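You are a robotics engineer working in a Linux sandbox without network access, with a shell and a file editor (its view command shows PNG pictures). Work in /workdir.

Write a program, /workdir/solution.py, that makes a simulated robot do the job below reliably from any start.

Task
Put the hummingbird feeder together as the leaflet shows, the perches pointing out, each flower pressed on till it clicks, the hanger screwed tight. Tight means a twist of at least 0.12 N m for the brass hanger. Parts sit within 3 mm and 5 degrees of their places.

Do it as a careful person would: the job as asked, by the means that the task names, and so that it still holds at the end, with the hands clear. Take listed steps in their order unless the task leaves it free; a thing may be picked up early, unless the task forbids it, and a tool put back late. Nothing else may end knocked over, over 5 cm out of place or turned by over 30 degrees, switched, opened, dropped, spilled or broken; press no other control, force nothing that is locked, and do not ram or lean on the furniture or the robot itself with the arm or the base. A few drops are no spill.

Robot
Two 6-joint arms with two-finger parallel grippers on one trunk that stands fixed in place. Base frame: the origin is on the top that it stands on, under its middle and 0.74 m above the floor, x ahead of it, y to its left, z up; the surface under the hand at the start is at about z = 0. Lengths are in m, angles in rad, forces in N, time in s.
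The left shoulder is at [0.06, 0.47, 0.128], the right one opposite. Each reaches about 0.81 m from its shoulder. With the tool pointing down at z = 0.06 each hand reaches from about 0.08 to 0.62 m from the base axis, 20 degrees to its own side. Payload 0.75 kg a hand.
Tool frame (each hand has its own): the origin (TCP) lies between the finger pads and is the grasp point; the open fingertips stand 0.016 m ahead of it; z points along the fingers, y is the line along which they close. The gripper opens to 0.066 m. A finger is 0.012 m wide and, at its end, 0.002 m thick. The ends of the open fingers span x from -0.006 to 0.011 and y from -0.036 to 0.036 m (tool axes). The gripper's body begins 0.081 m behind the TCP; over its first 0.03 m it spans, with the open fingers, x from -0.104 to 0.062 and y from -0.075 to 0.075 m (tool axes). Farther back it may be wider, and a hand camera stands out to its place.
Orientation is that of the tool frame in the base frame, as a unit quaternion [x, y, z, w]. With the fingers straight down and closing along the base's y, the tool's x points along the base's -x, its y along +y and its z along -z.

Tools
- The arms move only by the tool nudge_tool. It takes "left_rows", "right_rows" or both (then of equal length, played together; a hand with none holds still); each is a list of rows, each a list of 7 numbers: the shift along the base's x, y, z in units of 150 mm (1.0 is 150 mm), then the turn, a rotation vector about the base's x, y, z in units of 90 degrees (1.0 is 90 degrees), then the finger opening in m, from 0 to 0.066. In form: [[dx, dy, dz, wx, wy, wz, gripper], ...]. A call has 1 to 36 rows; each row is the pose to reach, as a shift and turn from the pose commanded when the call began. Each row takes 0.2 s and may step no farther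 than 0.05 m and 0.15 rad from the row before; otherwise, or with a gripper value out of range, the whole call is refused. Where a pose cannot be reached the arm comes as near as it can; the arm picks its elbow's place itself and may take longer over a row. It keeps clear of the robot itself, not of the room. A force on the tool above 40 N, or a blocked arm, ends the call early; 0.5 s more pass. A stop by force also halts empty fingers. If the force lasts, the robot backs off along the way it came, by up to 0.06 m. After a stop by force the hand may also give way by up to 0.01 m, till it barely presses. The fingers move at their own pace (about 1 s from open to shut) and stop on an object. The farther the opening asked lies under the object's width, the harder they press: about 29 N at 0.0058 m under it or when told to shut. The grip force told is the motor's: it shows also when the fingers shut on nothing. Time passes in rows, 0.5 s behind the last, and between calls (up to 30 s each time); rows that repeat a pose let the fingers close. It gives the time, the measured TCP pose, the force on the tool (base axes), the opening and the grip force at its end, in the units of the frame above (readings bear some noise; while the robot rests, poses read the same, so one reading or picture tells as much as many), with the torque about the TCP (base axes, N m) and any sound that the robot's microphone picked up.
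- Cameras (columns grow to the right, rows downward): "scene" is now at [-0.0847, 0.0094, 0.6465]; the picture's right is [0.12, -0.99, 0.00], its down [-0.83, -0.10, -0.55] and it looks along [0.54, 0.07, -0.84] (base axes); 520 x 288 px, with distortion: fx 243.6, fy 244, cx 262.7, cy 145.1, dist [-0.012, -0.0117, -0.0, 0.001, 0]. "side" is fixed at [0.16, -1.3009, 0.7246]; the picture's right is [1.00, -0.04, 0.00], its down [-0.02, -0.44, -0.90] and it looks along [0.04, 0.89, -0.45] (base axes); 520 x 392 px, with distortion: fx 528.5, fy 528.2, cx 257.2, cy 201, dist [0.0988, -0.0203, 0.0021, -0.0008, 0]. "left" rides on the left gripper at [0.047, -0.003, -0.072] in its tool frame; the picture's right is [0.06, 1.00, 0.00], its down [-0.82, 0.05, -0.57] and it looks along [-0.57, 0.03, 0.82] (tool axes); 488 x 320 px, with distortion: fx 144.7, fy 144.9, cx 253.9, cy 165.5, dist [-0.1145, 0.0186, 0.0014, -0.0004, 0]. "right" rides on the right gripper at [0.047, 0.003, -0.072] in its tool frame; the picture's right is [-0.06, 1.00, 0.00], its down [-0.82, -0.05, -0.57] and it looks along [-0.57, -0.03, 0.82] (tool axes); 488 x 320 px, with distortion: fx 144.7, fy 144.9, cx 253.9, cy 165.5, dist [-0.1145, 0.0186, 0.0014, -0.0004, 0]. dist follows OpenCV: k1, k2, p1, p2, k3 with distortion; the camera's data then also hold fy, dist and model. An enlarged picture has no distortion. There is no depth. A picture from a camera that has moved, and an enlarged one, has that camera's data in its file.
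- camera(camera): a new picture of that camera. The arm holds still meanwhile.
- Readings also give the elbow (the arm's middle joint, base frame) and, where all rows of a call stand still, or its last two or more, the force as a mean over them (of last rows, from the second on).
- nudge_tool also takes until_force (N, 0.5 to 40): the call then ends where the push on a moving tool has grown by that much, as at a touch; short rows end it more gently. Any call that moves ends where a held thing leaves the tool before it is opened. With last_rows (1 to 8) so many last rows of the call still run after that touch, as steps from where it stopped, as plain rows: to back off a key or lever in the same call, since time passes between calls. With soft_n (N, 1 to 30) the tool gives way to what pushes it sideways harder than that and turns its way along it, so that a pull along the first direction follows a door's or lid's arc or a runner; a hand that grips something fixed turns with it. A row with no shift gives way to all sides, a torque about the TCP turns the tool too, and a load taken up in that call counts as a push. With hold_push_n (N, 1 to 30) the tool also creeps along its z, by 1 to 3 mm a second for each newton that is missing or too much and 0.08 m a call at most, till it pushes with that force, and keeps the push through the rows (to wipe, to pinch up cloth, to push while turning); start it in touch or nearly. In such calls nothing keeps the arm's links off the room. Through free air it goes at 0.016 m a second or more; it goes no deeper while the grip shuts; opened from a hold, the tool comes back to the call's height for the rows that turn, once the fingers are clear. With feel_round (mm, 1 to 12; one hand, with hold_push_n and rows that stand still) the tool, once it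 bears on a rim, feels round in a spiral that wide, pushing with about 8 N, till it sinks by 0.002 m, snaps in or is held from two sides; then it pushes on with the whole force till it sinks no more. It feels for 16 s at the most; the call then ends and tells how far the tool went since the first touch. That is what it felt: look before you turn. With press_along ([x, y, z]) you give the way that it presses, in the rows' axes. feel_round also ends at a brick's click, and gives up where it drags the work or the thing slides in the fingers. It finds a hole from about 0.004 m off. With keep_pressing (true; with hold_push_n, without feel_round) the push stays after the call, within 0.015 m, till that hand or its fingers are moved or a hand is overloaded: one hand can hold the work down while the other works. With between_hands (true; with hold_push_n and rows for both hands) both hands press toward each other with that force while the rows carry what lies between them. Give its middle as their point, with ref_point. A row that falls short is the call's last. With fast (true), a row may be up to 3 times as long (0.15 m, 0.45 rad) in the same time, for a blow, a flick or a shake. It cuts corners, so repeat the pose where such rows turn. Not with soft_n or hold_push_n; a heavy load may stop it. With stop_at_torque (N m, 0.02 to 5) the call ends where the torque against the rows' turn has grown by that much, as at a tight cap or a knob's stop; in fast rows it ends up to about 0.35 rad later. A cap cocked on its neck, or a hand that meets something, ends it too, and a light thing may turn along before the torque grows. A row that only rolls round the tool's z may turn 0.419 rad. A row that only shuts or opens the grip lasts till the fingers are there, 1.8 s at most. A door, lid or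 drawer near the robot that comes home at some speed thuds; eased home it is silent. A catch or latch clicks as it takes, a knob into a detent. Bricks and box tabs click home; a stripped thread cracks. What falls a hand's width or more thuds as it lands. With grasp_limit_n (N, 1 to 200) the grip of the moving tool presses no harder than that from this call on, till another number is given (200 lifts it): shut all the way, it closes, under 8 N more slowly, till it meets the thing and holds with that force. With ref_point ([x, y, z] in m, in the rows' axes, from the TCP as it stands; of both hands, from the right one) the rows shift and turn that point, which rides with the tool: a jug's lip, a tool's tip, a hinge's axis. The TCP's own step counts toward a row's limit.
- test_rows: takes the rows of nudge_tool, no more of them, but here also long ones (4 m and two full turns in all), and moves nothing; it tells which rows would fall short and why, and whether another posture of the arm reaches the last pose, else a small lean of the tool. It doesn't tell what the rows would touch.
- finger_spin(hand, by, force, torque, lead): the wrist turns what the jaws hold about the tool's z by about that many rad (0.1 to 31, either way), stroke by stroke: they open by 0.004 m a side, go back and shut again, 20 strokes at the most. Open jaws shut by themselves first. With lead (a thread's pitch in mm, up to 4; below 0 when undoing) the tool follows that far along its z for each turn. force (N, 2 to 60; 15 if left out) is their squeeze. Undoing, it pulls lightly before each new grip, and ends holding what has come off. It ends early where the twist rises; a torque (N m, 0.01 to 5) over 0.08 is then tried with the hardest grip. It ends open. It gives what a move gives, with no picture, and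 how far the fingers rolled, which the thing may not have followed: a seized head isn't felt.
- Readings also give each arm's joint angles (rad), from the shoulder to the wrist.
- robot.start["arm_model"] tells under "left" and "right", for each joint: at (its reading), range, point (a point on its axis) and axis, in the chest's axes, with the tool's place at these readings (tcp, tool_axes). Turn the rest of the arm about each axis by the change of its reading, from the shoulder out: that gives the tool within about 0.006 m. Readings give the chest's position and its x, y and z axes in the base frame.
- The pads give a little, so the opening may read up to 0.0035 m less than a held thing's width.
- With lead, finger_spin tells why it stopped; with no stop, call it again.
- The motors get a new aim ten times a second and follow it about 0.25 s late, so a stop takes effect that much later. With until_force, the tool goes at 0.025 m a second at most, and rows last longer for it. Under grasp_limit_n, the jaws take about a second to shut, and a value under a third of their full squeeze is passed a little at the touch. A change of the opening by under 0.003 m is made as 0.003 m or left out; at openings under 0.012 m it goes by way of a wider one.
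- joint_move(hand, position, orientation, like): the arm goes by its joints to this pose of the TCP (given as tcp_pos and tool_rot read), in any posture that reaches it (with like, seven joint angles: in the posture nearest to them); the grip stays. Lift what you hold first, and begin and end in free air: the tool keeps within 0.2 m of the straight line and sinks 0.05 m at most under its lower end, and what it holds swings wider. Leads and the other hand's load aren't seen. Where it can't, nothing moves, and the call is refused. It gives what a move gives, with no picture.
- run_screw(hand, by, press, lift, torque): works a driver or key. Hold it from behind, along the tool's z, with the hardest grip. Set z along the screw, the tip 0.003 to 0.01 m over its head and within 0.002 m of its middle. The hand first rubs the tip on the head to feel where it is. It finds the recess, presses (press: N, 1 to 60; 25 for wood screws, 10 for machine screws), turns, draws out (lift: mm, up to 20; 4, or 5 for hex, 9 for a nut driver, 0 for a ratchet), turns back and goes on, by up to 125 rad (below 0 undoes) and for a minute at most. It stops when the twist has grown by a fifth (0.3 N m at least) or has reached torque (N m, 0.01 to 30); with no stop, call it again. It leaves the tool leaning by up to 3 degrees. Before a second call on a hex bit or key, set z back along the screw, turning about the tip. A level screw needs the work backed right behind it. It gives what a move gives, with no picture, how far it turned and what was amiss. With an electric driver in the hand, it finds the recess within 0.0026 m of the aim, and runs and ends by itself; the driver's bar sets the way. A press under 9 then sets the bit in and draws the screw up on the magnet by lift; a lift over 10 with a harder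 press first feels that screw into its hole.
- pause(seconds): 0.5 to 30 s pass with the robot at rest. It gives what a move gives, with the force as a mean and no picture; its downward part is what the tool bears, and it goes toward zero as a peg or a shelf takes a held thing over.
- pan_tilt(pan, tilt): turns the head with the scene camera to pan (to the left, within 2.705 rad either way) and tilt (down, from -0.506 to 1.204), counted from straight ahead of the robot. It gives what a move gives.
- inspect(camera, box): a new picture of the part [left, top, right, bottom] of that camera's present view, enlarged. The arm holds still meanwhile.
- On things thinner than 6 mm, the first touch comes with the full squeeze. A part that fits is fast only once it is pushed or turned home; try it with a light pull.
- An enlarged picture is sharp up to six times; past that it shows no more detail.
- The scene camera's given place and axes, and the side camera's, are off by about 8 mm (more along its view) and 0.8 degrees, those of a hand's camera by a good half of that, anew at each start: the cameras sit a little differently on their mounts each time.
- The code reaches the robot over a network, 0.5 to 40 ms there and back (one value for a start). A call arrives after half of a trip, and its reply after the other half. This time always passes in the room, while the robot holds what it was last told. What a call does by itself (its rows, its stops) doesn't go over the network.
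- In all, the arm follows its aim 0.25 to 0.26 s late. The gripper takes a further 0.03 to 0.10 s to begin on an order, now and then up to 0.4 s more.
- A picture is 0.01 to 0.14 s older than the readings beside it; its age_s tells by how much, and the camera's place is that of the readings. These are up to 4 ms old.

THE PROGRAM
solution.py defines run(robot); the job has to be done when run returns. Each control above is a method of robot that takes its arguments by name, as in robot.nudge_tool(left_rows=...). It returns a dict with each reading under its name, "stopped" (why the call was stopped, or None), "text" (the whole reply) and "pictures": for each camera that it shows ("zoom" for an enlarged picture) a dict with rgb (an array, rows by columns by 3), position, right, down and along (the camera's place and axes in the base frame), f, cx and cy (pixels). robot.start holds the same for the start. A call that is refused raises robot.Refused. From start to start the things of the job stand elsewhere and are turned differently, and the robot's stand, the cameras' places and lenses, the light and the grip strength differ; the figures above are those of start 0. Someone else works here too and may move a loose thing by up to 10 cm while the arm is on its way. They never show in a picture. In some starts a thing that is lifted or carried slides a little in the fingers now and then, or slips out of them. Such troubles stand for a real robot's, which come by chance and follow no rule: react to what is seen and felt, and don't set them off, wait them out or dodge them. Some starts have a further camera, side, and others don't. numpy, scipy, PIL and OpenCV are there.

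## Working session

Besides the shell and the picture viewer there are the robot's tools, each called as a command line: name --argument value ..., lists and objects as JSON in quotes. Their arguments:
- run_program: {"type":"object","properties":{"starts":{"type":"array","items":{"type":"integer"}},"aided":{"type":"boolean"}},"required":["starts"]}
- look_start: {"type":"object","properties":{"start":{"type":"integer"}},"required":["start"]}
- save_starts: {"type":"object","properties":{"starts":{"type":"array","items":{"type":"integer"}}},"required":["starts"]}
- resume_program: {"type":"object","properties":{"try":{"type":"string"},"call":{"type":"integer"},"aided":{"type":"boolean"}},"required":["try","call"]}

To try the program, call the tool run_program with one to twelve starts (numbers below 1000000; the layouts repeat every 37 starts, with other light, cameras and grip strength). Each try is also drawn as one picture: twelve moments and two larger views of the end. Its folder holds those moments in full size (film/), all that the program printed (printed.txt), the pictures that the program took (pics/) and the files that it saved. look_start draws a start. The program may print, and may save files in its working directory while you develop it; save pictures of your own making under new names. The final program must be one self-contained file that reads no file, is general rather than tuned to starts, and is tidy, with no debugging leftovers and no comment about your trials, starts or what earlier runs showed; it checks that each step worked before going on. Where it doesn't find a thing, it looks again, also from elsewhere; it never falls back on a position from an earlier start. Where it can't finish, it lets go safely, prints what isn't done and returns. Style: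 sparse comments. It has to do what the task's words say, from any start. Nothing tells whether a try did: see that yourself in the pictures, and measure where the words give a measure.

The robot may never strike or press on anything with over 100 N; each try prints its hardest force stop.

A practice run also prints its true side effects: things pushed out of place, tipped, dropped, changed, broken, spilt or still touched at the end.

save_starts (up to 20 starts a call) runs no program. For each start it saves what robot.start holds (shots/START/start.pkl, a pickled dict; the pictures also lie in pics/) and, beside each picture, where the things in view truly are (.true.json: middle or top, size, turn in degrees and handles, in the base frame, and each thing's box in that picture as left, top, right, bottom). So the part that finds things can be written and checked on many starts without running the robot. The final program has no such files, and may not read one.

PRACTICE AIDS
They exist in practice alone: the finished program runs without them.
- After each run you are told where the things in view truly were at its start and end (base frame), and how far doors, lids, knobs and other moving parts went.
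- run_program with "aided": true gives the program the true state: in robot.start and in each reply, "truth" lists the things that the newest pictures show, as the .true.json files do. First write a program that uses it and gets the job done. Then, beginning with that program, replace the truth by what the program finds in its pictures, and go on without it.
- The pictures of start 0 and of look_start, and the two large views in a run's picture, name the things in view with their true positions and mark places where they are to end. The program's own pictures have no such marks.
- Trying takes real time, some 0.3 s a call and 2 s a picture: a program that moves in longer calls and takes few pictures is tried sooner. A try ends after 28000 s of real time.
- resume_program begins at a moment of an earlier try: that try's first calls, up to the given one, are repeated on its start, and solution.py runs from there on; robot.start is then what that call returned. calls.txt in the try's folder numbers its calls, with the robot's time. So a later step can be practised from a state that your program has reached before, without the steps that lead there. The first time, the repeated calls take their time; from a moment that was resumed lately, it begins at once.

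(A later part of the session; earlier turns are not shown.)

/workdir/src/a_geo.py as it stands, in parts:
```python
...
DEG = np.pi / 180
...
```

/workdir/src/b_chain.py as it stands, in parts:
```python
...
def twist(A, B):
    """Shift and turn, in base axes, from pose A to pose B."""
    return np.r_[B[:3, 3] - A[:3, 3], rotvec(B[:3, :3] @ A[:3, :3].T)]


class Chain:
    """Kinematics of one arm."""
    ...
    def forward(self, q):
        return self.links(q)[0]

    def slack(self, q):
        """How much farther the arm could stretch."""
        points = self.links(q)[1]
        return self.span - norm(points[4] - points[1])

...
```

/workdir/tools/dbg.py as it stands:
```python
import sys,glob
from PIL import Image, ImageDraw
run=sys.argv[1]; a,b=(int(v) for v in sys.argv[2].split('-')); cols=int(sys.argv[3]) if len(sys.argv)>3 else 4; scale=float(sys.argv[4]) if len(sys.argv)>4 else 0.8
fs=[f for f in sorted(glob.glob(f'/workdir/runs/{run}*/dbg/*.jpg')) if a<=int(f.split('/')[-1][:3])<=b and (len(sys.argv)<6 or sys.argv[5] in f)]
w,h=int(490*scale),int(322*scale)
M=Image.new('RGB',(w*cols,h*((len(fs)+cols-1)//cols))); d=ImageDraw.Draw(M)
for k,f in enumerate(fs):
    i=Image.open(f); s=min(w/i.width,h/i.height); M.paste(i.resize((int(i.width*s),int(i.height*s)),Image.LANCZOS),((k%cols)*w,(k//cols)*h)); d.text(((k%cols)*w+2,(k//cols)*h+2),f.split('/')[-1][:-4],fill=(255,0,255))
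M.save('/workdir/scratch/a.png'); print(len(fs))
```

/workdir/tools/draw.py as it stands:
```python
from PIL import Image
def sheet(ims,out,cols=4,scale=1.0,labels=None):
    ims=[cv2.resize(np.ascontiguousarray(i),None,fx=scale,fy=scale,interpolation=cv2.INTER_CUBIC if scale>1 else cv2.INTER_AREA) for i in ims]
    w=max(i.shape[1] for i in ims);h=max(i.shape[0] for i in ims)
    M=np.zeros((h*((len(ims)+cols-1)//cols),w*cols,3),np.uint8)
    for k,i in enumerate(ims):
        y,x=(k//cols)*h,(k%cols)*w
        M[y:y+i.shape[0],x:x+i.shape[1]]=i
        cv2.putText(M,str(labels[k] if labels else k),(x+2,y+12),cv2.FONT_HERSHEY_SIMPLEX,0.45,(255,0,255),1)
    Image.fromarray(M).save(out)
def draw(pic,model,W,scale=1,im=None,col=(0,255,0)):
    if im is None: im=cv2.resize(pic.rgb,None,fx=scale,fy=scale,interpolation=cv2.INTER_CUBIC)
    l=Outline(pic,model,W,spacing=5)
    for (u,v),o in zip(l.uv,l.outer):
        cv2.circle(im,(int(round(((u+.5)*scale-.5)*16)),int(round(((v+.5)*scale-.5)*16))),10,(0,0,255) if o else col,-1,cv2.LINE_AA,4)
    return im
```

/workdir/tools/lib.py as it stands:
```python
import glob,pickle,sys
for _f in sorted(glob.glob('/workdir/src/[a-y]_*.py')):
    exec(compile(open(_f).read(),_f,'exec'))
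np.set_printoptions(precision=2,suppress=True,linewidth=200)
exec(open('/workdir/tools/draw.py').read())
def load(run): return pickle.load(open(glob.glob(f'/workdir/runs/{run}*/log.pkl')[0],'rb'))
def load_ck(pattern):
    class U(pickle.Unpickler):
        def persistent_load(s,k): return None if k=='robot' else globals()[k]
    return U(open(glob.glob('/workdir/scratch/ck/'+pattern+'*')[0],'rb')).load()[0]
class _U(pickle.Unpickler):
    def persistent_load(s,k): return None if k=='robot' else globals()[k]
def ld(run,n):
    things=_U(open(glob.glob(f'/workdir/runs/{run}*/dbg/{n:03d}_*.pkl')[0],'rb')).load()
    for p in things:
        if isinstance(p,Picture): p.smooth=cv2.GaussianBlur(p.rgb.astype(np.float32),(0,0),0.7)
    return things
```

```bash
cd /workdir; awk '/CHECKPOINT cover/{f=1} f' runs/024_start1/printed.txt | grep -v TRUTH | cut -c1-250 | head -120
```

```text
[ 552   616] CHECKPOINT cover call 552 t 616.0
[ 558   616]   feeder #115 score 0.96/0.74 share 1.00 [235.5  94.3 -10.9] tilt 1@-7 yaw -40
[ 558   616] survey #116
[ 562   623] identify bee guard #117 #118 score 0.93/0.85 share 1.00 [ 460.9 -134.    12.6] tilt 1@131 yaw -6 TRUE [ 463. -132.   23.] [0.01, 0.035] 0
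[ 565   625]   grasp right goal_for width 14.9 pitch 12 tilt 12 side 221 skew [0. 0. 0.] tests 43
[ 567   627]   follow bee guard #119 score 0.94/0.83 share 1.00 [-0.6 -0.2 -0.1  0.5 -0.4  3.6]
[ 574   634]   picked gap 13.4 force 27.2
[ 575   634]   vantage [ 0.  0. 45.] tilt 11 side 227 at [270.2  62.9  60.3]
[ 577   636]   held #120 score 0.90/0.84 share 0.44 hold moved [-1.7  0.1  3.7] [0.7 0.6 3.4]
[ 578   636]   feeder #121 score 0.83/0.74 share 0.62 [-0.9  1.   2.3  0.5  0.3 -0. ]
[ 586   644]   lower [-0.5 -1.7 16.9] [ 0.4 -1.3 16.9] [ 2.5  2.5 24.7] [ 1.5 -0.4 18.4] [-0.1 -1.4 19.2] ![-0.2 -0.1 13.7]F2 ![-0.4 -0.   8.6]F2
[ 588   646]   seat ![-0.5 -0.   2.1]F2 ![ 0.4  0.7 -0.7]F3
[ 594   652]   feeder #122 score 0.97/0.76 share 0.41 [-0.2 -0.2  0.9 -0.1  0.1 -0.2]
[ 594   652]   follow bee guard #123 score 0.96/0.99 share 1.00 [ 0.7 -0.2  0.   0.8 -0.8  5.2]
[ 594   652]   confirm bee guard True real 928
[ 600   656] identify bee guard #124 #125 score 0.84/0.84 share 1.00 [393.9 -25.5   1.5] tilt 1@100 yaw 0 TRUE [396. -23.  13.] [0.0, 0.025] 0
[ 600   656]   grasp right goal_for width 14.9 pitch 0 tilt 1 side 265 skew [0. 0. 0.] tests 47
[ 602   659]   follow bee guard #126 score 0.99/0.88 share 1.00 [ 0.6  0.1 -0.1  0.4  0.1 -2.5]
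[ 606   664]   picked gap 13.4 force 27.4
[ 606   664]   vantage [ 0.  0. 45.] tilt 1 side 32 at [204.7  58.7  61.4]
[ 608   668]   held #127 score 0.96/0.85 share 0.39 hold moved [-1.8 -0.   2. ] [ 1.5 -0.1  0. ]
[ 609   668]   feeder #128 score 0.81/0.79 share 0.57 [ 1.3  0.8 -0.7  0.4  0.   0.2]
[ 617   676]   lower [ 0.3 -0.7 19.6] [ 0.7  1.5 17.3] [-0.5 -2.6 17.5] [-0.4 -0.9 19.8] [-1.  -0.6 17.1] ![-0.8 -0.2 11.8]F2 ![-1.3 -0.2  8.4]F2
[ 619   678]   seat ![-1.  -0.6  1.5]F1 ![-1.2 -1.   1.2]F1
[ 623   682]   feeder #129 score 0.90/0.74 share 0.42 [ 0.7 -0.1  0.2  0.4 -0.4  0.7]
[ 623   682]   follow bee guard #130 score 1.00/0.90 share 1.00 [-0.6  0.6  0.   1.1 -0.3  2.4]
[ 623   682]   confirm bee guard True real 972
[ 628   691] identify bee guard #131 #132 score 0.88/0.88 share 1.00 [ 269.7 -137.5   12.1] tilt 4@-65 yaw 1 TRUE [ 271. -137.   23.] [0.01, 0.036] 5
[ 631   693]   grasp right goal_for width 14.9 pitch 12 tilt 8 side -65 skew [0. 0. 0.] tests 49
[ 633   696]   follow bee guard #133 score 0.91/0.96 share 1.00 [0.1 0.1 0.1 0.6 0.2 0.5]
[ 638   702]   picked gap 13.700000000000001 force 27.3
[ 641   702]   vantage [ 0.  0. 45.] tilt 12 side 44 at [197.4 118.7  61.6]
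[ 644   706]   held #134 score 0.96/0.91 share 0.54 hold moved [-1.6  0.   0.6] [ 0.1  0.7 -1.4]
[ 645   706]   feeder #135 score 0.85/0.86 share 0.72 [-0.5 -0.4 -0.4 -0.1  0.3 -0.7]
[ 654   715]   lower [-0.5 -1.1 20.4] [-0.3  1.1 19.5] [ 0.4 -1.1 17.2] [-0.9 -0.6 17.5] [-0.9 -0.5 17.6] ![-1.   0.2 16.4]F1 ![-1.5 -1.1  6.2]F1
[ 656   717]   seat ![-1.1 -1.   1.5]F3 ![-0.8 -0.  -1.1]F8
[ 662   722]   feeder #136 score 0.86/0.76 share 0.31 [ 0.6 -0.3  0.7 -0.2 -1.1  0.5]
[ 662   722]   follow bee guard #137 score 0.96/0.90 share 1.00 [-0.5 -0.3 -0.   2.  -1.7  1.1]
[ 662   722]   confirm bee guard True real 1028
[ 667   731] identify bee guard #138 #139 score 0.99/0.89 share 1.00 [ 234.4 -108.4   12.9] tilt 0@101 yaw -5 TRUE [ 236. -107.   23.] [0.01, 0.035] 0
[ 667   731]   grasp right goal_for width 14.9 pitch 24 tilt 24 side 251 skew [0. 0. 0.] tests 55
[ 669   734]   follow bee guard #140 score 0.96/0.81 share 1.00 [-0.4 -1.2 -0.3  0.   0.1 -2.8]
[ 674   740]   picked gap 13.700000000000001 force 26.7
[ 674   740]   vantage [ 0.  0. 45.] tilt 24 side 233 at [263.6 125.7  62.5]
[ 676   742]   held #141 score 0.88/0.48 share 0.61 hold moved [-0.2  0.1  0.4] [-0.9  0.1 -1.9]
[ 677   742]   feeder #142 score 0.84/0.74 share 0.59 [-1.2 -0.8 -3.  -0.4  0.5 -0.3]
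[ 693   758]   lower [ 0.4  0.4 20.6] [-1.2 -1.5 16.1] [-0.   1.3 21.7] [ 0.4  1.5 22. ] [ 1.1  0.8 20.7] ![ 1.6  2.  18.8]F10 ![ 1.9  2.8 18.5]F8 ![ 0.4  0.5 18.6]F-0 [ 0.4  0.6 18.6] [-1.4  0.2 18.8] [-0.4 -0.4 16.1] [-0.   0.2 21.3] [ 0.1  0.2 21.
[ 697   762]   seat ![ 0.1 -0.2  3.4]F9 ![ 0.  -0.2  3.3]F12 ![-0.3 -0.5  2.4]F13 ![-0.8 -1.2 -0.3]F22
[ 703   768]   feeder #143 score 0.85/0.75 share 0.38 [-0.3  0.2  3.4 -0.4  0.3 -0. ]
[ 703   768]   follow bee guard #144 score 1.00/0.94 share 1.00 [  0.6  -0.1  -0.    2.4  -0.1 -10.7]
[ 703   768]   confirm bee guard True real 1124
[ 706   774] CHECKPOINT bee guard call 706 t 773.5
[ 712   774]   feeder #145 score 0.97/0.78 share 1.00 [236.5  94.3 -11.1] tilt 1@-12 yaw -40
[ 712   774] survey #146
[ 716   780] identify flower #147 #148 score 0.99/0.70 share 1.00 [ 245.9 -280.1   14.1] tilt 77@-93 yaw -21 TRUE [ 248. -290.   14.] [-0.011, 0.039] 77
[ 718   782]   grasp right goal_for width 35.4 pitch 36 tilt 41 side 267 skew [0. 0. 0.] tests 58
[ 721   785]   follow flower #149 score 0.93/0.81 share 1.00 [ 1.3 -0.6  0.3  0.1  0.9  0.2]
[ 725   790]   picked gap 32.800000000000004 force 26.9
[ 728   790]   vantage [-43.8 -24.2  45. ] tilt 35 side 29 at [198.3  54.4  64.2]
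[ 731   796]   held #150 score 0.88/0.01 share 0.85 hold moved [-1.9  0.1  1.5] [1.7 1.6 0.1]
[ 732   796]   feeder #151 score 0.76/0.76 share 0.78 [ 1.9  1.3 -0.5  0.   0.1 -0.3]
[ 741   804]   lower [-0.4 -1.1 22.4] [-0.7 -0.7 22.6] [ 0.2  2.  28.6] [ 1.3 -1.2 23.3] [ 0.   0.  23.4] ![-1.   0.4 17.9]F3 ![ 0.4 -1.4 14.2]F3
[ 743   806]    z 2 [-0.8  0.5  2.7] [0.  1.6 2.4] 0
[ 744   807]    z -1 [-0.6  0.6  1.9] [0.4 1.9 5. ] 0
[ 745   808]    >> nudge_tool heard: snap
[ 745   808]    F 6 [-2.   0.1  0.8] [-0.7  2.7 11.1] 0
[ 746   809]    F 10 [-2.1 -0.   0.6] [-1.   4.1 14.8] 0
[ 747   810]    F 14 [-2.2 -0.1  0.3] [-0.5  4.6 19.3] 0
[ 748   811]    F 18 [-2.2 -0.  -0.8] [-0.4  7.3 20.8] 0
[ 749   812]    F 22 [ -2.6  -4.1 -14.7] [ 0.3  7.8 18. ] 0
[ 750   813]    F 26 [ -2.7  -4.1 -15.1] [-0.5  6.9 31.5] 0
[ 751   814]    F 30 [ -2.7  -4.  -15.5] [-2.6  5.3 37.8] 0
[ 758   820]   feeder #153 score 0.21/0.22 share 0.55 [ -1.8 -13.2   6.   -0.4  -0.1   1.7]
[ 759   820]   feeder #154 score 0.92/0.83 share 0.92 [213.8  77.3  -1.5] tilt 0@-129 yaw -38
[ 759   820]   feeder #155 score 0.92/0.83 share 0.92 [213.7  77.3  -1.5] tilt 0@-138 yaw -38
[ 759   820]   follow flower #156 score 0.92/0.70 share 1.00 [-0.9  1.   3.3  1.1  1.2  2.6]
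[ 759   820]   confirm flower True real 1287
[ 766   831] identify flower #157 #158 score 0.98/0.29 share 1.00 [ 94.8 -18.9   2.9] tilt 0@3 yaw 22 TRUE [ 96. -17.  11.] [0.0, 0.022] 0
[ 769   833]   grasp right goal_for width 35.4 pitch 0 tilt 0 side 138 skew [0. 0. 0.] tests 70
[ 773   841]   follow flower #159 score 0.88/0.75 share 1.00 [ 1.6  1.4 -1.  -0.3 -0.5  0. ]
[ 780   848]   picked gap 32.5 force 27.3
[ 780   848]   vantage [ 18.5 -16.9  45. ] tilt 0 side 138 at [252.2  46.4  63. ]
[ 783   850]   held #160 score 0.92/0.61 share 0.80 hold moved [0.4 0.  0.6] [0.1 0.4 0.6]
[ 784   850]   feeder #161 score 0.84/0.78 share 0.52 [-0.7 -0.3  1.6 -0.5 -0.2  0. ]
[ 798   864]   lower [ 1.1 -0.1 25.1] [ 0.3 -0.1 21.7] [ 1.2 -0.5 22.3] [ 0.7  0.1 25.4] [ 0.   0.5 22.4] ![ 0.3  0.7 20.6]F1 ![ 0.1  0.6 18. ]F1 ![ 1.   0.2 25.4]F-3 [ 1.3  1.2 27.2] [-0.2 -1.4 23.4] [-0.4 -0.  23.7] ![-0.9  0.2 15.4]F2 ![-1.1  0.  
[ 800   865]    z 2 [-0.7  0.   4. ] [-3.7 -6.8 -1.3] 0
[ 801   866]    >> nudge_tool heard: snap
[ 801   866]    z -1 [-0.5  0.1  1.8] [ 2.2  7.3 10.8] 0
[ 802   867]    F 6 [-0.5  0.   1.7] [ 2.   6.8 13.1] 0
[ 803   868]    F 10 [-0.5 -0.1  1.6] [ 4.1 11.3 14.8] 0
[ 804   869]    F 14 [-0.6 -0.3  1.5] [ 1.   3.3 14.9] 0
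[ 805   870]    F 18 [-0.1 -4.2 -3. ] [ 5.7 15.4 17.9] 0
[ 806   872]    F 22 [ -0.6  -8.8 -11.3] [ 4.9 12.4 21.2] 0
[ 807   873]    F 26 [ -0.3  -9.5 -14.2] [ 1.3  6.3 32.3] 0
[ 808   874]    >> nudge_tool stops so far: 1, the hardest at 41 N
[ 808   874]    >> nudge_tool stopped in row 3 (right hand): the force on the tool passed its limit at 41 N (the readings are from after the stop); the commanded pose is now the measured one
[ 808   874]    SHORT stopped in row 3 (right hand): the force on the tool passed its limit at 41 N (the readings are from after the stop); the commanded pose is now the measured one wanted [121.7  86.5 101.9  -1.1 141.2 191.3] q [121.7  76.2  97.8  
Trying again: the right arm was stopped: stopped in row 3 (right hand): the force on the tool passed its limit at 41 N (the readings are from after the stop); the commanded pose is now the measured one
too many troubles
```

```bash
cd /workdir; awk '/CHECKPOINT bee/{f=1} f' runs/024_start3/printed.txt | grep -v "TRUTH\|stops so far" | cut -c1-250 | head -90; grep -E "Trying|No |SHORT|CHECK" runs/024_start[13]/printed.txt | cut -c1-220 | head -50
```

```text
[ 634   725] CHECKPOINT bee guard call 634 t 724.9
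[ 640   725]   feeder #158 score 0.96/0.80 share 1.00 [178.8   3.3  -8.2] tilt 0@76 yaw -46
[ 640   725] survey #159
[ 644   732] identify flower #160 #161 score 0.98/0.47 share 1.00 [ 201.  -160.6   12.6] tilt 0@-127 yaw -11 TRUE [ 197. -159.   21.] [0.01, 0.032] 0
[ 644   732]   grasp right goal_for width 35.4 pitch 0 tilt 0 side 259 skew [0. 0. 0.] tests 61
[ 646   735]   follow flower #162 score 0.97/0.58 share 1.00 [-0.4  0.1 -1.1 -0.1  0.   0.1]
[ 653   742]   picked gap 31.4 force 28.3
[ 654   742]   vantage [-22.  -11.9  45. ] tilt 1 side 28 at [144.1 -22.4  63.9]
[ 657   747]   held #163 score 0.88/0.68 share 0.75 hold moved [-0.5  0.1  0.2] [ 0.1 -0.3  0.3]
[ 658   747]   feeder #164 score 0.89/0.76 share 0.51 [ 1.4 -0.2 -2.  -0.2  0.5 -0. ]
[ 666   755]   lower [-0.7  0.3 24.5] [-0.7  0.4 23. ] [-0.2  1.  24.4] [-0.5 -0.6 24.9] [ 0.2 -0.2 24. ] ![ 0.6  0.1 17.2]F1 ![ 0.3  0.4 14.2]F2
[ 668   757]    z 2 [0.7 0.1 5.2] [-0.3  1.1  5.9] 0
[ 669   758]    z -1 [0.7 0.4 5. ] [ 0.6 -1.9  9.1] 0
[ 670   759]    >> nudge_tool heard: snap
[ 670   759]    F 6 [0.9 0.4 4.1] [ 1.2  1.4 14.1] 0
[ 671   760]    F 10 [1.  0.4 4. ] [ 1.3  1.4 15.5] 0
[ 672   761]    F 14 [1.1 0.3 3.3] [ 2.1  3.3 19.6] 0
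[ 673   762]    F 18 [ 0.4 -0.7 -1.5] [ 0.5  5.6 11.2] 0
[ 674   764]    F 22 [-1.6 -2.7 -8.5] [ 1.3  8.4 18.9] 0
[ 675   765]    F 26 [ -1.5  -3.  -10.7] [ 1.9  9.9 28.8] 0
[ 676   766]    F 30 [ -1.5  -3.1 -10.7] [ 2.2  9.1 34.5] 0
[ 678   766]    >> nudge_tool stopped in row 2 (right hand): the force on the tool passed its limit at 43 N (the readings are from after the stop); the commanded pose is now the measured one
[ 678   766]    SHORT stopped in row 2 (right hand): the force on the tool passed its limit at 43 N (the readings are from after the stop); the commanded pose is now the measured one wanted [ 140.2   43.8  156.1   -2.6  116.4 -226.7] q [ 139.9   43.7
[ 681   770]   feeder #166 score 0.86/0.75 share 0.48 [ 1.8 -1.7  2.1  0.2  0.3  2. ]
[ 681   770]   follow flower #167 score 1.00/0.04 share 1.00 [-0.1  1.5  2.1  2.8  0.2 -0.4]
[ 681   770]   confirm flower True real 1119
[ 686   778] identify flower #168 #169 score 0.98/0.40 share 1.00 [ 122.5 -199.2    2. ] tilt 0@-132 yaw 4 TRUE [ 119. -198.   11.] [0.0, 0.022] 0
[ 686   778]   grasp right goal_for width 35.4 pitch 0 tilt 0 side 238 skew [0. 0. 0.] tests 64
[ 688   781]   follow flower #170 score 0.94/0.32 share 1.00 [ 0.2  0.2 -1.  -0.2  0.3  0. ]
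[ 695   788]   picked gap 31.4 force 28.4
[ 695   788]   vantage [23.4 -8.8 45. ] tilt 1 side 159 at [213.7 -27.9  65.8]
[ 697   792]   held #171 score 0.91/0.60 share 0.79 hold moved [-0.6  0.1  0.2] [ 0.1 -0.4  0.2]
[ 698   792]   feeder #172 score 0.86/0.74 share 0.46 [ 0.4  2.1 -1.9 -0.3 -0.  -0.7]
[ 706   800]   lower [-0.  -1.5 26.1] [-0.1 -1.9 23. ] [ 0.5 -0.2 24.2] [ 0.5 -0.1 24.3] [-0.6  0.6 24.1] ![-0.5 -0.4 18.2]F2 ![ 0.8 -0.5 14.5]F3
[ 708   802]    >> nudge_tool heard: snap
[ 708   802]    z 2 [-0.1 -0.8  3.7] [0.2 3.4 6. ] 0
[ 709   803]    z -1 [-0.2 -0.6  3.7] [-4.3 -9.4  4.1] 0
[ 710   804]    F 6 [-0.2 -0.7  3.6] [ 1.7  2.  15.3] 0
[ 711   805]    F 10 [-0.2 -0.8  3.6] [ 2.3  4.9 16.7] 0
[ 712   806]    F 14 [-0.2 -0.9  3.3] [ 2.3  5.8 19.1] 0
[ 713   807]    F 18 [-0.3 -1.   1.7] [ 3.   9.  19.9] 0
[ 714   808]    F 22 [ -0.8  -3.5 -11.9] [ 3.3 11.  15.3] 0
[ 715   809]    F 26 [ -0.7  -3.6 -12.2] [ 4.3 12.8 34.2] 0
[ 716   811]    >> nudge_tool stopped in row 3 (right hand): the force on the tool passed its limit at 40 N (the readings are from after the stop); the commanded pose is now the measured one
[ 716   811]    SHORT stopped in row 3 (right hand): the force on the tool passed its limit at 40 N (the readings are from after the stop); the commanded pose is now the measured one wanted [125.1  55.6 154.7  -0.9 119.7 157.7] q [124.7  47.4 149.9  
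Trying again: the right arm was stopped: stopped in row 3 (right hand): the force on the tool passed its limit at 40 N (the readings are from after the stop); the commanded pose is now the measured one
[ 719   817]    >> nudge_tool stopped in row 3 (right hand): the force on the tool passed its limit at 49 N (the readings are from after the stop); the commanded pose is now the measured one
[ 719   817]    SHORT stopped in row 3 (right hand): the force on the tool passed its limit at 49 N (the readings are from after the stop); the commanded pose is now the measured one wanted [ 21.9   9.5 216.   -1.1  91.5  18.7] q [ 20.5   3.1 212.3  
[ 723   824]   feeder #173 score 0.01/0.07 share 0.48 [-1.3 -6.4 -2.2 -0.   0.1 -5.1]
[ 724   824]   feeder #174 score 0.03/0.07 share 0.66 [185.8 -11.1  -2.8] tilt 0@26 yaw -58
Trying again: the basin is not where it was
[ 728   830]   feeder #175 score 0.00/0.03 share 0.49 [ 0.3 -3.8  1.1  0.   0.   1.6]
[ 729   830]   feeder #176 score 0.04/0.09 share 0.81 [204.3   8.8   2.5] tilt 0@165 yaw -67
Trying again: the basin is not where it was
[ 733   836]   feeder #177 score 0.01/0.04 share 0.49 [-1.8 -3.4  0.8 -0.  -0.  -1.7]
[ 734   836]   feeder #178 score 0.03/0.12 share 0.78 [206.6  27.8   6.4] tilt 0@-150 yaw -71
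Trying again: the basin is not where it was
[ 738   843]   feeder #179 score 0.00/0.03 share 0.49 [-0.2 -3.4  0.4 -0.  -0.   0.4]
[ 739   843]   feeder #180 score 0.05/0.14 share 0.70 [205.3  33.8  11.6] tilt 0@-83 yaw -70
Trying again: the basin is not where it was
too many troubles
runs/024_start1/printed.txt:[  86    99] CHECKPOINT prepared call 86 t 99.2
runs/024_start1/printed.txt:Trying again: the perch is not where it was
runs/024_start1/printed.txt:Trying again: the fingers did not get the perch
runs/024_start1/printed.txt:Trying again: the perch does not go onto its seat
runs/024_start1/printed.txt:[ 293   342] CHECKPOINT perch call 293 t 342.5
runs/024_start1/printed.txt:Trying again: the gasket does not go home
runs/024_start1/printed.txt:No gasket sits well on the seat.
runs/024_start1/printed.txt:Trying again: the gasket does not go onto its seat
runs/024_start1/printed.txt:No gasket sits well on the seat.
runs/024_start1/printed.txt:[ 510   576] CHECKPOINT gasket call 510 t 575.9
runs/024_start1/printed.txt:[ 552   616] CHECKPOINT cover call 552 t 616.0
runs/024_start1/printed.txt:[ 706   774] CHECKPOINT bee guard call 706 t 773.5
runs/024_start1/printed.txt:[ 808   874]    SHORT stopped in row 3 (right hand): the force on the tool passed its limit at 41 N (the readings are from after the stop); the commanded pose is now the measured one wanted [1
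runs/024_start1/printed.txt:Trying again: the right arm was stopped: stopped in row 3 (right hand): the force on the tool passed its limit at 41 N (the readings are from after the stop); the commanded pose is now the mea
runs/024_start3/printed.txt:[  84   103] CHECKPOINT prepared call 84 t 103.2
runs/024_start3/printed.txt:Trying again: the fingers did not get the perch
runs/024_start3/printed.txt:[ 217   235]    SHORT it fell short wanted [122.9  87.7  67.6   4.6 155.4  42.4] q [121.3 103.5  31.5   6.5 180.4  42.1] slack [258, 248, 234, 218, 209, 199, 189, 180, 169, 159, 149, 138, 128,
runs/024_start3/printed.txt:Trying again: the left arm was stopped: it fell short
runs/024_start3/printed.txt:Trying again: the perch does not go onto its seat
runs/024_start3/printed.txt:[ 326   358] CHECKPOINT perch call 326 t 358.1
runs/024_start3/printed.txt:[ 374   408] CHECKPOINT gasket call 374 t 407.8
runs/024_start3/printed.txt:[ 412   449] CHECKPOINT cover call 412 t 448.7
runs/024_start3/printed.txt:[ 634   725] CHECKPOINT bee guard call 634 t 724.9
runs/024_start3/printed.txt:[ 678   766]    SHORT stopped in row 2 (right hand): the force on the tool passed its limit at 43 N (the readings are from after the stop); the commanded pose is now the measured one wanted [ 
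runs/024_start3/printed.txt:[ 716   811]    SHORT stopped in row 3 (right hand): the force on the tool passed its limit at 40 N (the readings are from after the stop); the commanded pose is now the measured one wanted [1
runs/024_start3/printed.txt:Trying again: the right arm was stopped: stopped in row 3 (right hand): the force on the tool passed its limit at 40 N (the readings are from after the stop); the commanded pose is now the mea
runs/024_start3/printed.txt:[ 719   817]    SHORT stopped in row 3 (right hand): the force on the tool passed its limit at 49 N (the readings are from after the stop); the commanded pose is now the measured one wanted [ 
runs/024_start3/printed.txt:Trying again: the basin is not where it was
runs/024_start3/printed.txt:Trying again: the basin is not where it was
runs/024_start3/printed.txt:Trying again: the basin is not where it was
runs/024_start3/printed.txt:Trying again: the basin is not where it was
```

```bash
cd /workdir; grep -h "SHORT it" runs/024_start3/printed.txt | sed 's/np.float64//g' | cut -c1-700; cat > scratch/t15.py <<'EOF'
exec(open('/workdir/tools/lib.py').read())
st=pickle.load(open('/workdir/shots/2/start.pkl','rb'))
for hand,a,b in (('right',[118.6,71.1,67.9,17.4,176.8,49.3],[120.3,81.1,48.4,13.9,191.5,50.6]),('left',[122.9,87.7,67.6,4.6,155.4,42.4],[121.3,103.5,31.5,6.5,180.4,42.1])):
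    c=Chain(st,hand); a=np.array(a)/100;b=np.array(b)/100
    print(c.forward(a)[:3,3],twist(c.forward(a),c.forward(b))/np.r_[1,1,1,DEG,DEG,DEG],c.slack(a),c.slack(b),c.low,c.high)
    for q2 in np.arange(-.2,.8,.1): a[2]=q2; print('%.1f %.1f'%(q2,c.slack(a)),end='; ')
    print()
EOF
python3 scratch/t15.py; awk '/CHECKPOINT prepared/{f=1} /CHECKPOINT gasket/{f=0} f' runs/024_start1/printed.txt | grep -v "TRUTH" | cut -c1-420 | awk '/perch does not go/{g=1} {a[NR]=$0} END{for(i=1;i<=NR;i++) if (a[i] ~ /lower|seat |Trying|identify|grasp|No |picked|held/) print a[i]}' | tail -62
```

```text
[ 217   235]    SHORT it fell short wanted [122.9  87.7  67.6   4.6 155.4  42.4] q [121.3 103.5  31.5   6.5 180.4  42.1] slack [258, 248, 234, 218, 209, 199, 189, 180, 169, 159, 149, 138, 128, 117, 106, 95, 84, 73, 62, 51, 40, 28, 17, 5, 8, 15, 15] q5 [(2.7), (2.7), (2.6), (2.5), (2.4), (2.3), (2.2), (2.1), (2.0), (1.9), (1.8), (1.7), (1.6), (1.5), (1.4), (1.3), (1.2), (1.1), (1.0), (0.9), (0.7), (0.6), (0.5), (0.4), (0.4), (0.4), (0.4)]
[228.49  35.92 173.62] [-1.    0.73  2.04 -3.62 -1.02  1.06] 15.588487380338165 4.274935290579833 [-3.05 -1.82  0.03 -3.05 -1.83 -3.05] [3.05 1.22 3.11 3.05 2.2  3.05]
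-0.2 9.8; -0.1 4.6; 0.0 0.9; 0.1 -1.3; 0.2 -2.0; 0.3 -1.2; 0.4 1.2; 0.5 5.0; 0.6 10.3; 0.7 17.1; 
[244.42 -75.5   79.96] [ 6.51 -0.94 16.35  2.17  1.83 -0.17] 15.378281261936309 -0.9245058068585195 [-3.05 -1.82  0.03 -3.05 -1.83 -3.05] [3.05 1.22 3.11 3.05 2.2  3.05]
-0.2 9.8; -0.1 4.6; 0.0 0.9; 0.1 -1.3; 0.2 -2.0; 0.3 -1.2; 0.4 1.2; 0.5 5.0; 0.6 10.3; 0.7 17.1; 
[ 111   118]   held #27 score 0.86/0.79 share 0.96 hold moved [ 0.4 -0.  -0.8] [ 0.1 -2.2  0.1]
[ 116   124]   lower [-0.   0.5 17.7] ![ 0.2  1.1 12.6]F2 ![0.3 0.5 9. ]F3
[ 120   129]   seat ![-0.   0.9  2.5]F2 ![0.  0.7 1.7]F12 ![0.  0.6 1.6]F18 ![0.1 0.7 1.4]F24
[ 128   138] identify perch #31 #32 score 0.94/0.85 share 1.00 [270.6 281.7   9.3] tilt 1@163 yaw 90 TRUE [268. 293.  18.] [0.01, 0.026] 0
[ 128   138]   grasp left goal_for width 14.7 pitch 0 tilt 1 side 270 skew [0. 0. 0.] tests 11
[ 135   149]   picked gap 14.3 force 27.1
[ 137   152]   held #34 score 0.92/0.74 share 0.61 hold moved [-1.   0.1  0.8] [ 0.4 -1.2  0. ]
[ 142   156]   lower [ 0.   0.2 17.5] ![-0.2  0.6 11.6]F1 ![0.7 0.  8.9]F3
[ 144   158]   seat ![0.  0.4 1. ]F1 ![-0.1  0.6  0.4]F11
[ 155   170] identify perch #38 #39 score 0.80/0.36 share 1.00 [195.2 388.2  39.3] tilt 67@91 yaw 88 TRUE [193. 383.  18.] [0.01, 0.026] 0
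[ 160   172]   grasp left aside width 14.7 pitch 60 tilt 14 side 269 skew [-13.   0.   0.] tests 18
Trying again: the perch is not where it was
[ 178   193] identify perch #43 #44 score 0.92/0.90 share 1.00 [195.7 372.4   9.7] tilt 0@130 yaw 90 TRUE [193. 383.  18.] [0.01, 0.026] 0
[ 181   195]   grasp left goal_for width 14.7 pitch 0 tilt 0 side 110 skew [  0.   0. -20.] tests 23
[ 187   204]   picked gap 14.3 force 26.9
[ 189   208]   held #46 score 0.96/0.73 share 0.96 hold moved [ 3.   0.  -0.4] [ 0.2 -0.1 -2.2]
[ 194   214]   lower [ 0.1  0.3 18. ] ![-0.3 -0.5 11.5]F3 ![-1.   0.3  6.7]F2
[ 196   216]   seat ![-0.8  0.3  0.9]F4 ![-0.6  0.2  0.9]F13
[ 206   227] identify perch #50 #51 score 0.73/0.41 share 1.00 [173.2 318.   24.6] tilt 43@-176 yaw -164 TRUE [160. 312.  17.] [-0.001, 0.035] 25
[ 208   229]   grasp left goal_for width 14.7 pitch 12 tilt 31 side 17 skew [13.  0.  0.] tests 26
Trying again: the fingers did not get the perch
[ 230   255] identify perch #55 #56 NONE
[ 234   258] identify perch #57 #58 score 0.71/0.39 share 1.00 [173.5 317.3  20.6] tilt 41@-177 yaw -164 TRUE [160. 312.  17.] [-0.001, 0.035] 25
[ 236   260]   grasp left goal_for width 14.7 pitch 0 tilt 41 side 199 skew [-13.   0.   0.] tests 32
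[ 245   270]   picked gap 14.0 force 26.6
[ 248   280]   held #60 score 0.98/0.78 share 0.84 hold moved [-0.3 -0.   7.7] [-0.6 29.6  1.4]
Trying again: the perch does not go onto its seat
[ 266   302] identify perch #62 #63 score 0.96/0.91 share 1.00 [271.4 280.7   8.8] tilt 0@-2 yaw 139 TRUE [259. 288.  18.] [0.01, 0.026] 0
[ 266   302]   grasp left goal_for width 14.7 pitch 0 tilt 0 side 139 skew [0. 0. 0.] tests 37
[ 272   311]   picked gap 14.0 force 26.6
[ 275   319]   held #65 score 0.95/0.69 share 0.90 hold moved [-0.1 -0.   0. ] [0.  0.2 0.4]
[ 284   327]   lower [-1.8 -0.5 20.3] [-1.4 -0.6 18. ] [-0.6  0.3 17.1] [ 0.1 -0.9 17.9] [-0.2  0.1 16.4] ![-0.2  0.5 12.3]F2 ![ 0.1 -0.2  9.1]F2
[ 286   330]   seat ![ 0.3 -0.   2. ]F2 ![0.4 0.1 0.5]F9
[ 303   348] identify gasket #71 #72 score 0.89/0.96 share 1.00 [393.6 315.3   9.2] tilt 0@29 yaw 0 TRUE [391. 314.  15.] [0.01, 0.021] 0
[ 303   348]   grasp left goal_for width 7.3 pitch 0 tilt 0 side 149 skew [0. 0. 0.] tests 37
[ 311   358]   picked gap 5.6 force 27.2
[ 313   364]   held #74 score 0.99/0.93 share 0.60 hold moved [0.  0.2 0.4] [-0.  -0.2 -1.7]
[ 332   380]   lower [-1.2  0.8 12.7] [-0.5  0.1 11. ] [ 0.5  0.1 11.2] [ 0.5  0.1 11.3] [ 0.5  0.1 11.3] ![ 0.1 -0.   6.6]F2 ![-0.1 -0.3  5.4]F10 ![-0.9  1.6 11.6]F-3 [-0.5  0.2 12.4] [-0.5  0.1 12.5] [-0.3  1.6 11.3] [-0.4  1.  11.4] [-0.5  1.1 11.7] ![-0.1  0.3  6.2]F2 ![ 0.3 -0.2  5.3]F11 ![-1.   0.8 11.3]F-4
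[ 335   383]   held #76 score 1.00/0.96 share 0.62 hold moved [-0.1 -0.1  0.3] [ 0.5  0.2 -0.1]
[ 345   392]   lower [ 0.6  1.9 12.3] [ 0.8  1.  10.7] [ 0.1  0.  12.1] [ 0.9 -1.1 12.2] [ 0.5  0.6 11.3] ![0.8 0.5 6.4]F4 ![0.7 0.1 5. ]F12
[ 350   398]   seat ![0.5 0.1 5. ]F12 ![0.5 0.1 4.9]F21 ![0.6 0.2 5. ]F18 ![0.7 0.3 4.9]F26 ![0.7 0.3 4.8]F31
Trying again: the gasket does not go home
No gasket sits well on the seat.
[ 373   426] identify gasket #83 #84 score 0.91/0.88 share 1.00 [267.5 281.5  19.4] tilt 14@-89 yaw -1 TRUE [265. 278.  25.] [0.001, 0.049] 14
[ 373   426]   grasp left goal_for width 7.3 pitch 0 tilt 14 side 91 skew [0. 0. 0.] tests 37
[ 380   435]   picked gap 5.6 force 27.1
[ 382   439]   held #86 score 0.99/0.97 share 0.59 hold moved [0.  0.1 1. ] [ 0.1 -0.5 -0.9]
[ 397   453]   lower [-0.1  0.  13.1] [-0.1  0.1 12.4] ![-0.2  0.1  6.2]F6 ![-0.3  0.1  6.1]F13 ![-0.5  0.7 11.1]F-4 [-0.4  1.  11.6] [-0.2  0.6 11.2] [-0.2  0.5 11.1] [-0.2  0.  11.9] ![ 0.1 -0.1  6.1]F4 ![ 0.1 -0.2  6. ]F14 ![-1.  -0.7 11.5]F-4
[ 400   456]   held #88 score 0.99/0.98 share 0.59 hold moved [-0.   0.  -0.1] [ 0.8 -0.  -0.1]
[ 417   472]   lower [-0.2  1.7 10.6] [ 1.1  1.  11.9] [ 0.6 -0.  11.4] ![-0.1 -0.2  6.3]F6 ![-0.1 -0.3  6.3]F13 ![ 0.1  0.7 12.1]F-4 [-0.4  0.5 12.6] [-0.6 -0.7 11.2] [-1.5 -0.6 12. ] [-1.2  0.1 11.4] [-0.2 -0.9 11.6] ![-0.5 -0.4  6.5]F3 ![-0.5 -0.4  6. ]F13 ![-0.7  0.1 11. ]F-4
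[ 420   475]   held #90 score 0.98/0.98 share 0.61 hold moved [-0.1 -0.1  0.2] [ 0.3  0.  -0.1]
[ 434   488]   lower [-0.2  2.  11.4] [-1.7  1.  11.2] [-0.9  0.3 11.3] [ 0.6  0.6 11.5] [ 0.4  0.6 12.9] ![-0.5  1.2  6.7]F4 ![-0.5  0.6  5.7]F6 ![-1.   1.2 11.7]F-4 [ 0.2 -0.5 11.8] ![ 0.3 -0.2  6.2]F2 ![ 0.3 -0.3  5.8]F12 ![-0.8 -0.5 10.5]F-4
[ 437   491]   held #92 score 0.98/0.98 share 0.60 hold moved [0. 0. 0.] [0.5 0.  0. ]
[ 459   510]   lower [ 0.6  1.7 12.5] [ 2.2 -0.3 12.5] [ 1.3  0.7 11.7] ![0.7 0.4 5.8]F6 ![0.7 0.5 5.7]F15 ![ 0.3  2.2 10. ]F-3 [-1.3 -0.9 12.6] [-2.  -0.2 11.3] [-3.1 -0.2 10.6] [-2.1  0.7 11.3] [-1.2  0.3 11.5] ![-1.2 -0.9  5.7]F6 ![-1.2 -0.9  5.6]F12 ![-1.7  0.1 10.1]F-4 [-1.3 -0.5 11.5] [ 0.1 -0.  11.4] ![0.6 0.4 5.8]F7 ![0.4 0.4 5.7]F14 ![-0.8  0.2 10.2]F-3
Trying again: the gasket does not go onto its seat
No gasket sits well on the seat.
[ 484   540] identify gasket #99 #100 score 0.93/0.90 share 1.00 [387.2 291.5   9.2] tilt 0@26 yaw -0 TRUE [385. 290.  15.] [0.01, 0.021] 0
[ 484   540]   grasp left goal_for width 7.3 pitch 0 tilt 0 side 146 skew [0. 0. 0.] tests 37
[ 490   548]   picked gap 6.2 force 27.0
[ 492   554]   held #102 score 0.97/0.96 share 0.61 hold moved [0.  0.2 0.2] [ 0.4 -0.4 -1.4]
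[ 501   562]   lower [-0.6  1.4 13.7] [-0.5  0.6 11.2] [-0.5  0.5 11.6] [ 0.7 -1.1 11.5] [ 1.  -0.2 11.4] ![0.  0.8 6.8]F2 ![-0.4 -0.1  3. ]F3
[ 503   564]   seat ![-0.3  0.   1.6]F2 ![ 0.6  0.  -0.5]F6
```

```bash
cd /workdir; awk '/CHECKPOINT cover/{f=1} /CHECKPOINT bee/{f=0} f' runs/024_start3/printed.txt | grep -v "TRUTH\|feeder #\|confirm" | cut -c1-400 | head -70; python3 tools/dbg.py 024_start1 38-60 5 0.7 perch
```

```text
[ 412   449] CHECKPOINT cover call 412 t 448.7
[ 418   449] survey #86
[ 422   454] identify bee guard #87 #88 score 0.96/0.86 share 1.00 [ 390.3 -350.5   12.9] tilt 1@163 yaw 5 TRUE [ 387. -348.   23.] [0.01, 0.035] 0
[ 422   454]   grasp right goal_for width 14.9 pitch 0 tilt 1 side 193 skew [0. 0. 0.] tests 49
[ 424   458]   follow bee guard #89 score 0.86/0.94 share 1.00 [-0.3  0.  -0.1  0.3  0.1 -2.8]
[ 428   462]   picked gap 13.4 force 28.1
[ 428   462]   vantage [ 0.  0. 45.] tilt 0 side 144 at [213.4 -23.9  59.9]
[ 430   465]   held #90 score 0.95/0.84 share 0.40 hold moved [-0.3  0.1  0.3] [-1.7  0.3 -0.1]
[ 439   474]   lower [ 1.1 -1.2 16.4] [-0.2 -0.1 20.8] [-0.9 -1.2 17.4] [-0.8 -0.5 16.2] [ 0.5  1.9 21.4] ![ 0.2 -0.4 10.8]F2 ![-0.  -0.3  9.3]F2
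[ 441   476]   seat ![ 0.1 -0.6  1.4]F3 ![-0.3 -0.4 -0.6]F10
[ 445   480]   follow bee guard #93 score 1.00/0.85 share 1.00 [ 1.  -1.  -0.3 -0.4 -2.3 -6.8]
[ 449   487] identify bee guard #94 #95 score 0.96/0.85 share 1.00 [ 241.8 -187.6   12.7] tilt 1@175 yaw 0 TRUE [ 238. -186.   23.] [0.01, 0.035] 0
[ 449   487]   grasp right goal_for width 14.9 pitch 0 tilt 1 side 235 skew [0. 0. 0.] tests 49
[ 451   490]   follow bee guard #96 score 0.98/0.91 share 1.00 [-0.2  0.3  0.   0.3  0.  -2.3]
[ 456   495]   picked gap 13.6 force 28.5
[ 456   495]   vantage [ 0.  0. 45.] tilt 1 side 26 at [145.3 -23.3  63.1]
[ 459   502]   held #97 score 0.86/0.85 share 0.44 hold moved [-0.7  0.1  1.3] [ 1.4  0.4 -0.7]
[ 468   510]   lower [-0.4 -1.4 18.3] [-1.8 -1.2 17.9] [ 0.1 -0.5 17.6] [ 1.1  1.  19.9] [ 0.3  1.6 22. ] ![ 0.7  0.1 12.1]F3 ![0.6 0.1 9.4]F2
[ 470   512]   seat ![ 0.7 -0.1  1.8]F3 ![ 0.5  0.1 -0.1]F9
[ 474   516]   follow bee guard #100 score 1.00/0.88 share 1.00 [-0.1  1.   0.   1.1 -0.9 -1.6]
[ 479   526] identify bee guard #101 #102 score 0.99/0.86 share 1.00 [ 287.9 -297.9   13.7] tilt 1@178 yaw -3 TRUE [ 285. -296.   23.] [0.01, 0.035] 0
[ 479   526]   grasp right goal_for width 14.9 pitch 0 tilt 1 side 208 skew [0. 0. 0.] tests 49
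[ 481   529]   follow bee guard #103 score 0.92/0.91 share 1.00 [ 0.1  0.1 -0.  -0.1 -0.1  1. ]
[ 486   535]   picked gap 13.6 force 27.9
[ 486   535]   vantage [ 0.  0. 45.] tilt 1 side 209 at [213.6  41.   62.2]
[ 488   538]   held #104 score 0.94/0.77 share 0.48 hold moved [-0.3  0.1  1.3] [ 0.5 -0.2  2. ]
[ 497   546]   lower [ 1.1 -1.6 19.5] [ 0.6 -0.5 18.3] [-0.6  0.3 20.1] [-0.7  1.4 19.4] [ 0.6  0.2 18.4] ![ 0.1 -2.  10. ]F-0 ![-0.2 -1.4 10. ]F-2
[ 499   548]   seat ![ 0.  -1.9  0.4]F2 ![ 0.3 -1.  -0.1]F1
[ 503   552]   follow bee guard #107 score 1.00/0.88 share 1.00 [ 0.1 -0.2 -0.   0.2 -1.8 -6.8]
[ 507   557] identify bee guard #108 #109 NONE
[ 509   559] identify bee guard #110 #111 NONE
[ 518   570] identify bee guard #112 #113 NONE
[ 520   572] identify bee guard #114 #115 NONE
[ 525   582] identify bee guard #116 #117 NONE
[ 530   593] identify bee guard #118 #119 NONE
[ 532   596] identify bee guard #120 #121 NONE
[ 538   600] survey #123
[ 544   607] identify bee guard #124 #125 NONE
[ 546   609] identify bee guard #126 #127 NONE
[ 557   627] no guess bee guard [266.2 -67.8] #128
[ 559   630] identify bee guard #129 #130 NONE
[ 566   642] identify bee guard #131 #132 NONE
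[ 568   644] identify bee guard #133 #134 NONE
[ 572   650] identify bee guard #135 #136 NONE
[ 574   652] identify bee guard #137 #138 NONE
[ 578   657] identify bee guard #139 #140 NONE
[ 580   661] identify bee guard #141 #142 NONE
[ 584   666] no guess bee guard [483.7 115.7] #143
[ 584   666] no guess bee guard [486.7  70.7] #144
[ 586   668] no guess bee guard [483.7 117.2] #145
[ 586   668] no guess bee guard [486.7  70.7] #146
[ 590   673] identify bee guard #147 #148 NONE
[ 597   686] identify bee guard #149 #150 score 0.71/0.73 share 1.00 [ 339.6 -136.     4.6] tilt 1@-127 yaw -2 TRUE [ 336. -132.   13.] [0.0, 0.025] 0
[ 597   686]   grasp right goal_for width 14.9 pitch 0 tilt 1 side 188 skew [0. 0. 0.] tests 56
[ 599   689]   follow bee guard #151 score 0.63/0.72 share 1.00 [ 0.5 -1.2  0.4 -7.   0.4 -0.1]
[ 608   698]   picked gap 13.799999999999999 force 27.9
[ 608   698]   vantage [ 0.  0. 45.] tilt 1 side -66 at [148.1  45.4  63.5]
[ 610   703]   held #152 score 0.96/0.91 share 0.59 hold moved [-0.5  0.4  1.7] [-7.6 -2.7 -5.9]
[ 613   703]   vantage [ 0.  0. 45.] tilt 8 side -57 at [145.1  43.6  63.6]
[ 616   705]   held #154 score 0.97/0.91 share 0.60 hold moved [-0.6 -0.1  1.2] [-0.8  0.4  0.4]
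[ 624   712]   lower [-0.2 -1.3 18.9] [-0.6 -1.5 16.6] [ 0.   0.3 18.4] ![ 0.6  0.5 13.6]F3 ![0.8 0.5 9.9]F2
[ 626   714]   seat ![0.5 0.2 2. ]F3 ![0.7 0.1 0. ]F9
[ 632   719]   follow bee guard #157 score 1.00/0.90 share 1.00 [ 0.3  0.4  0.   0.4 -1.7  3. ]
17
```

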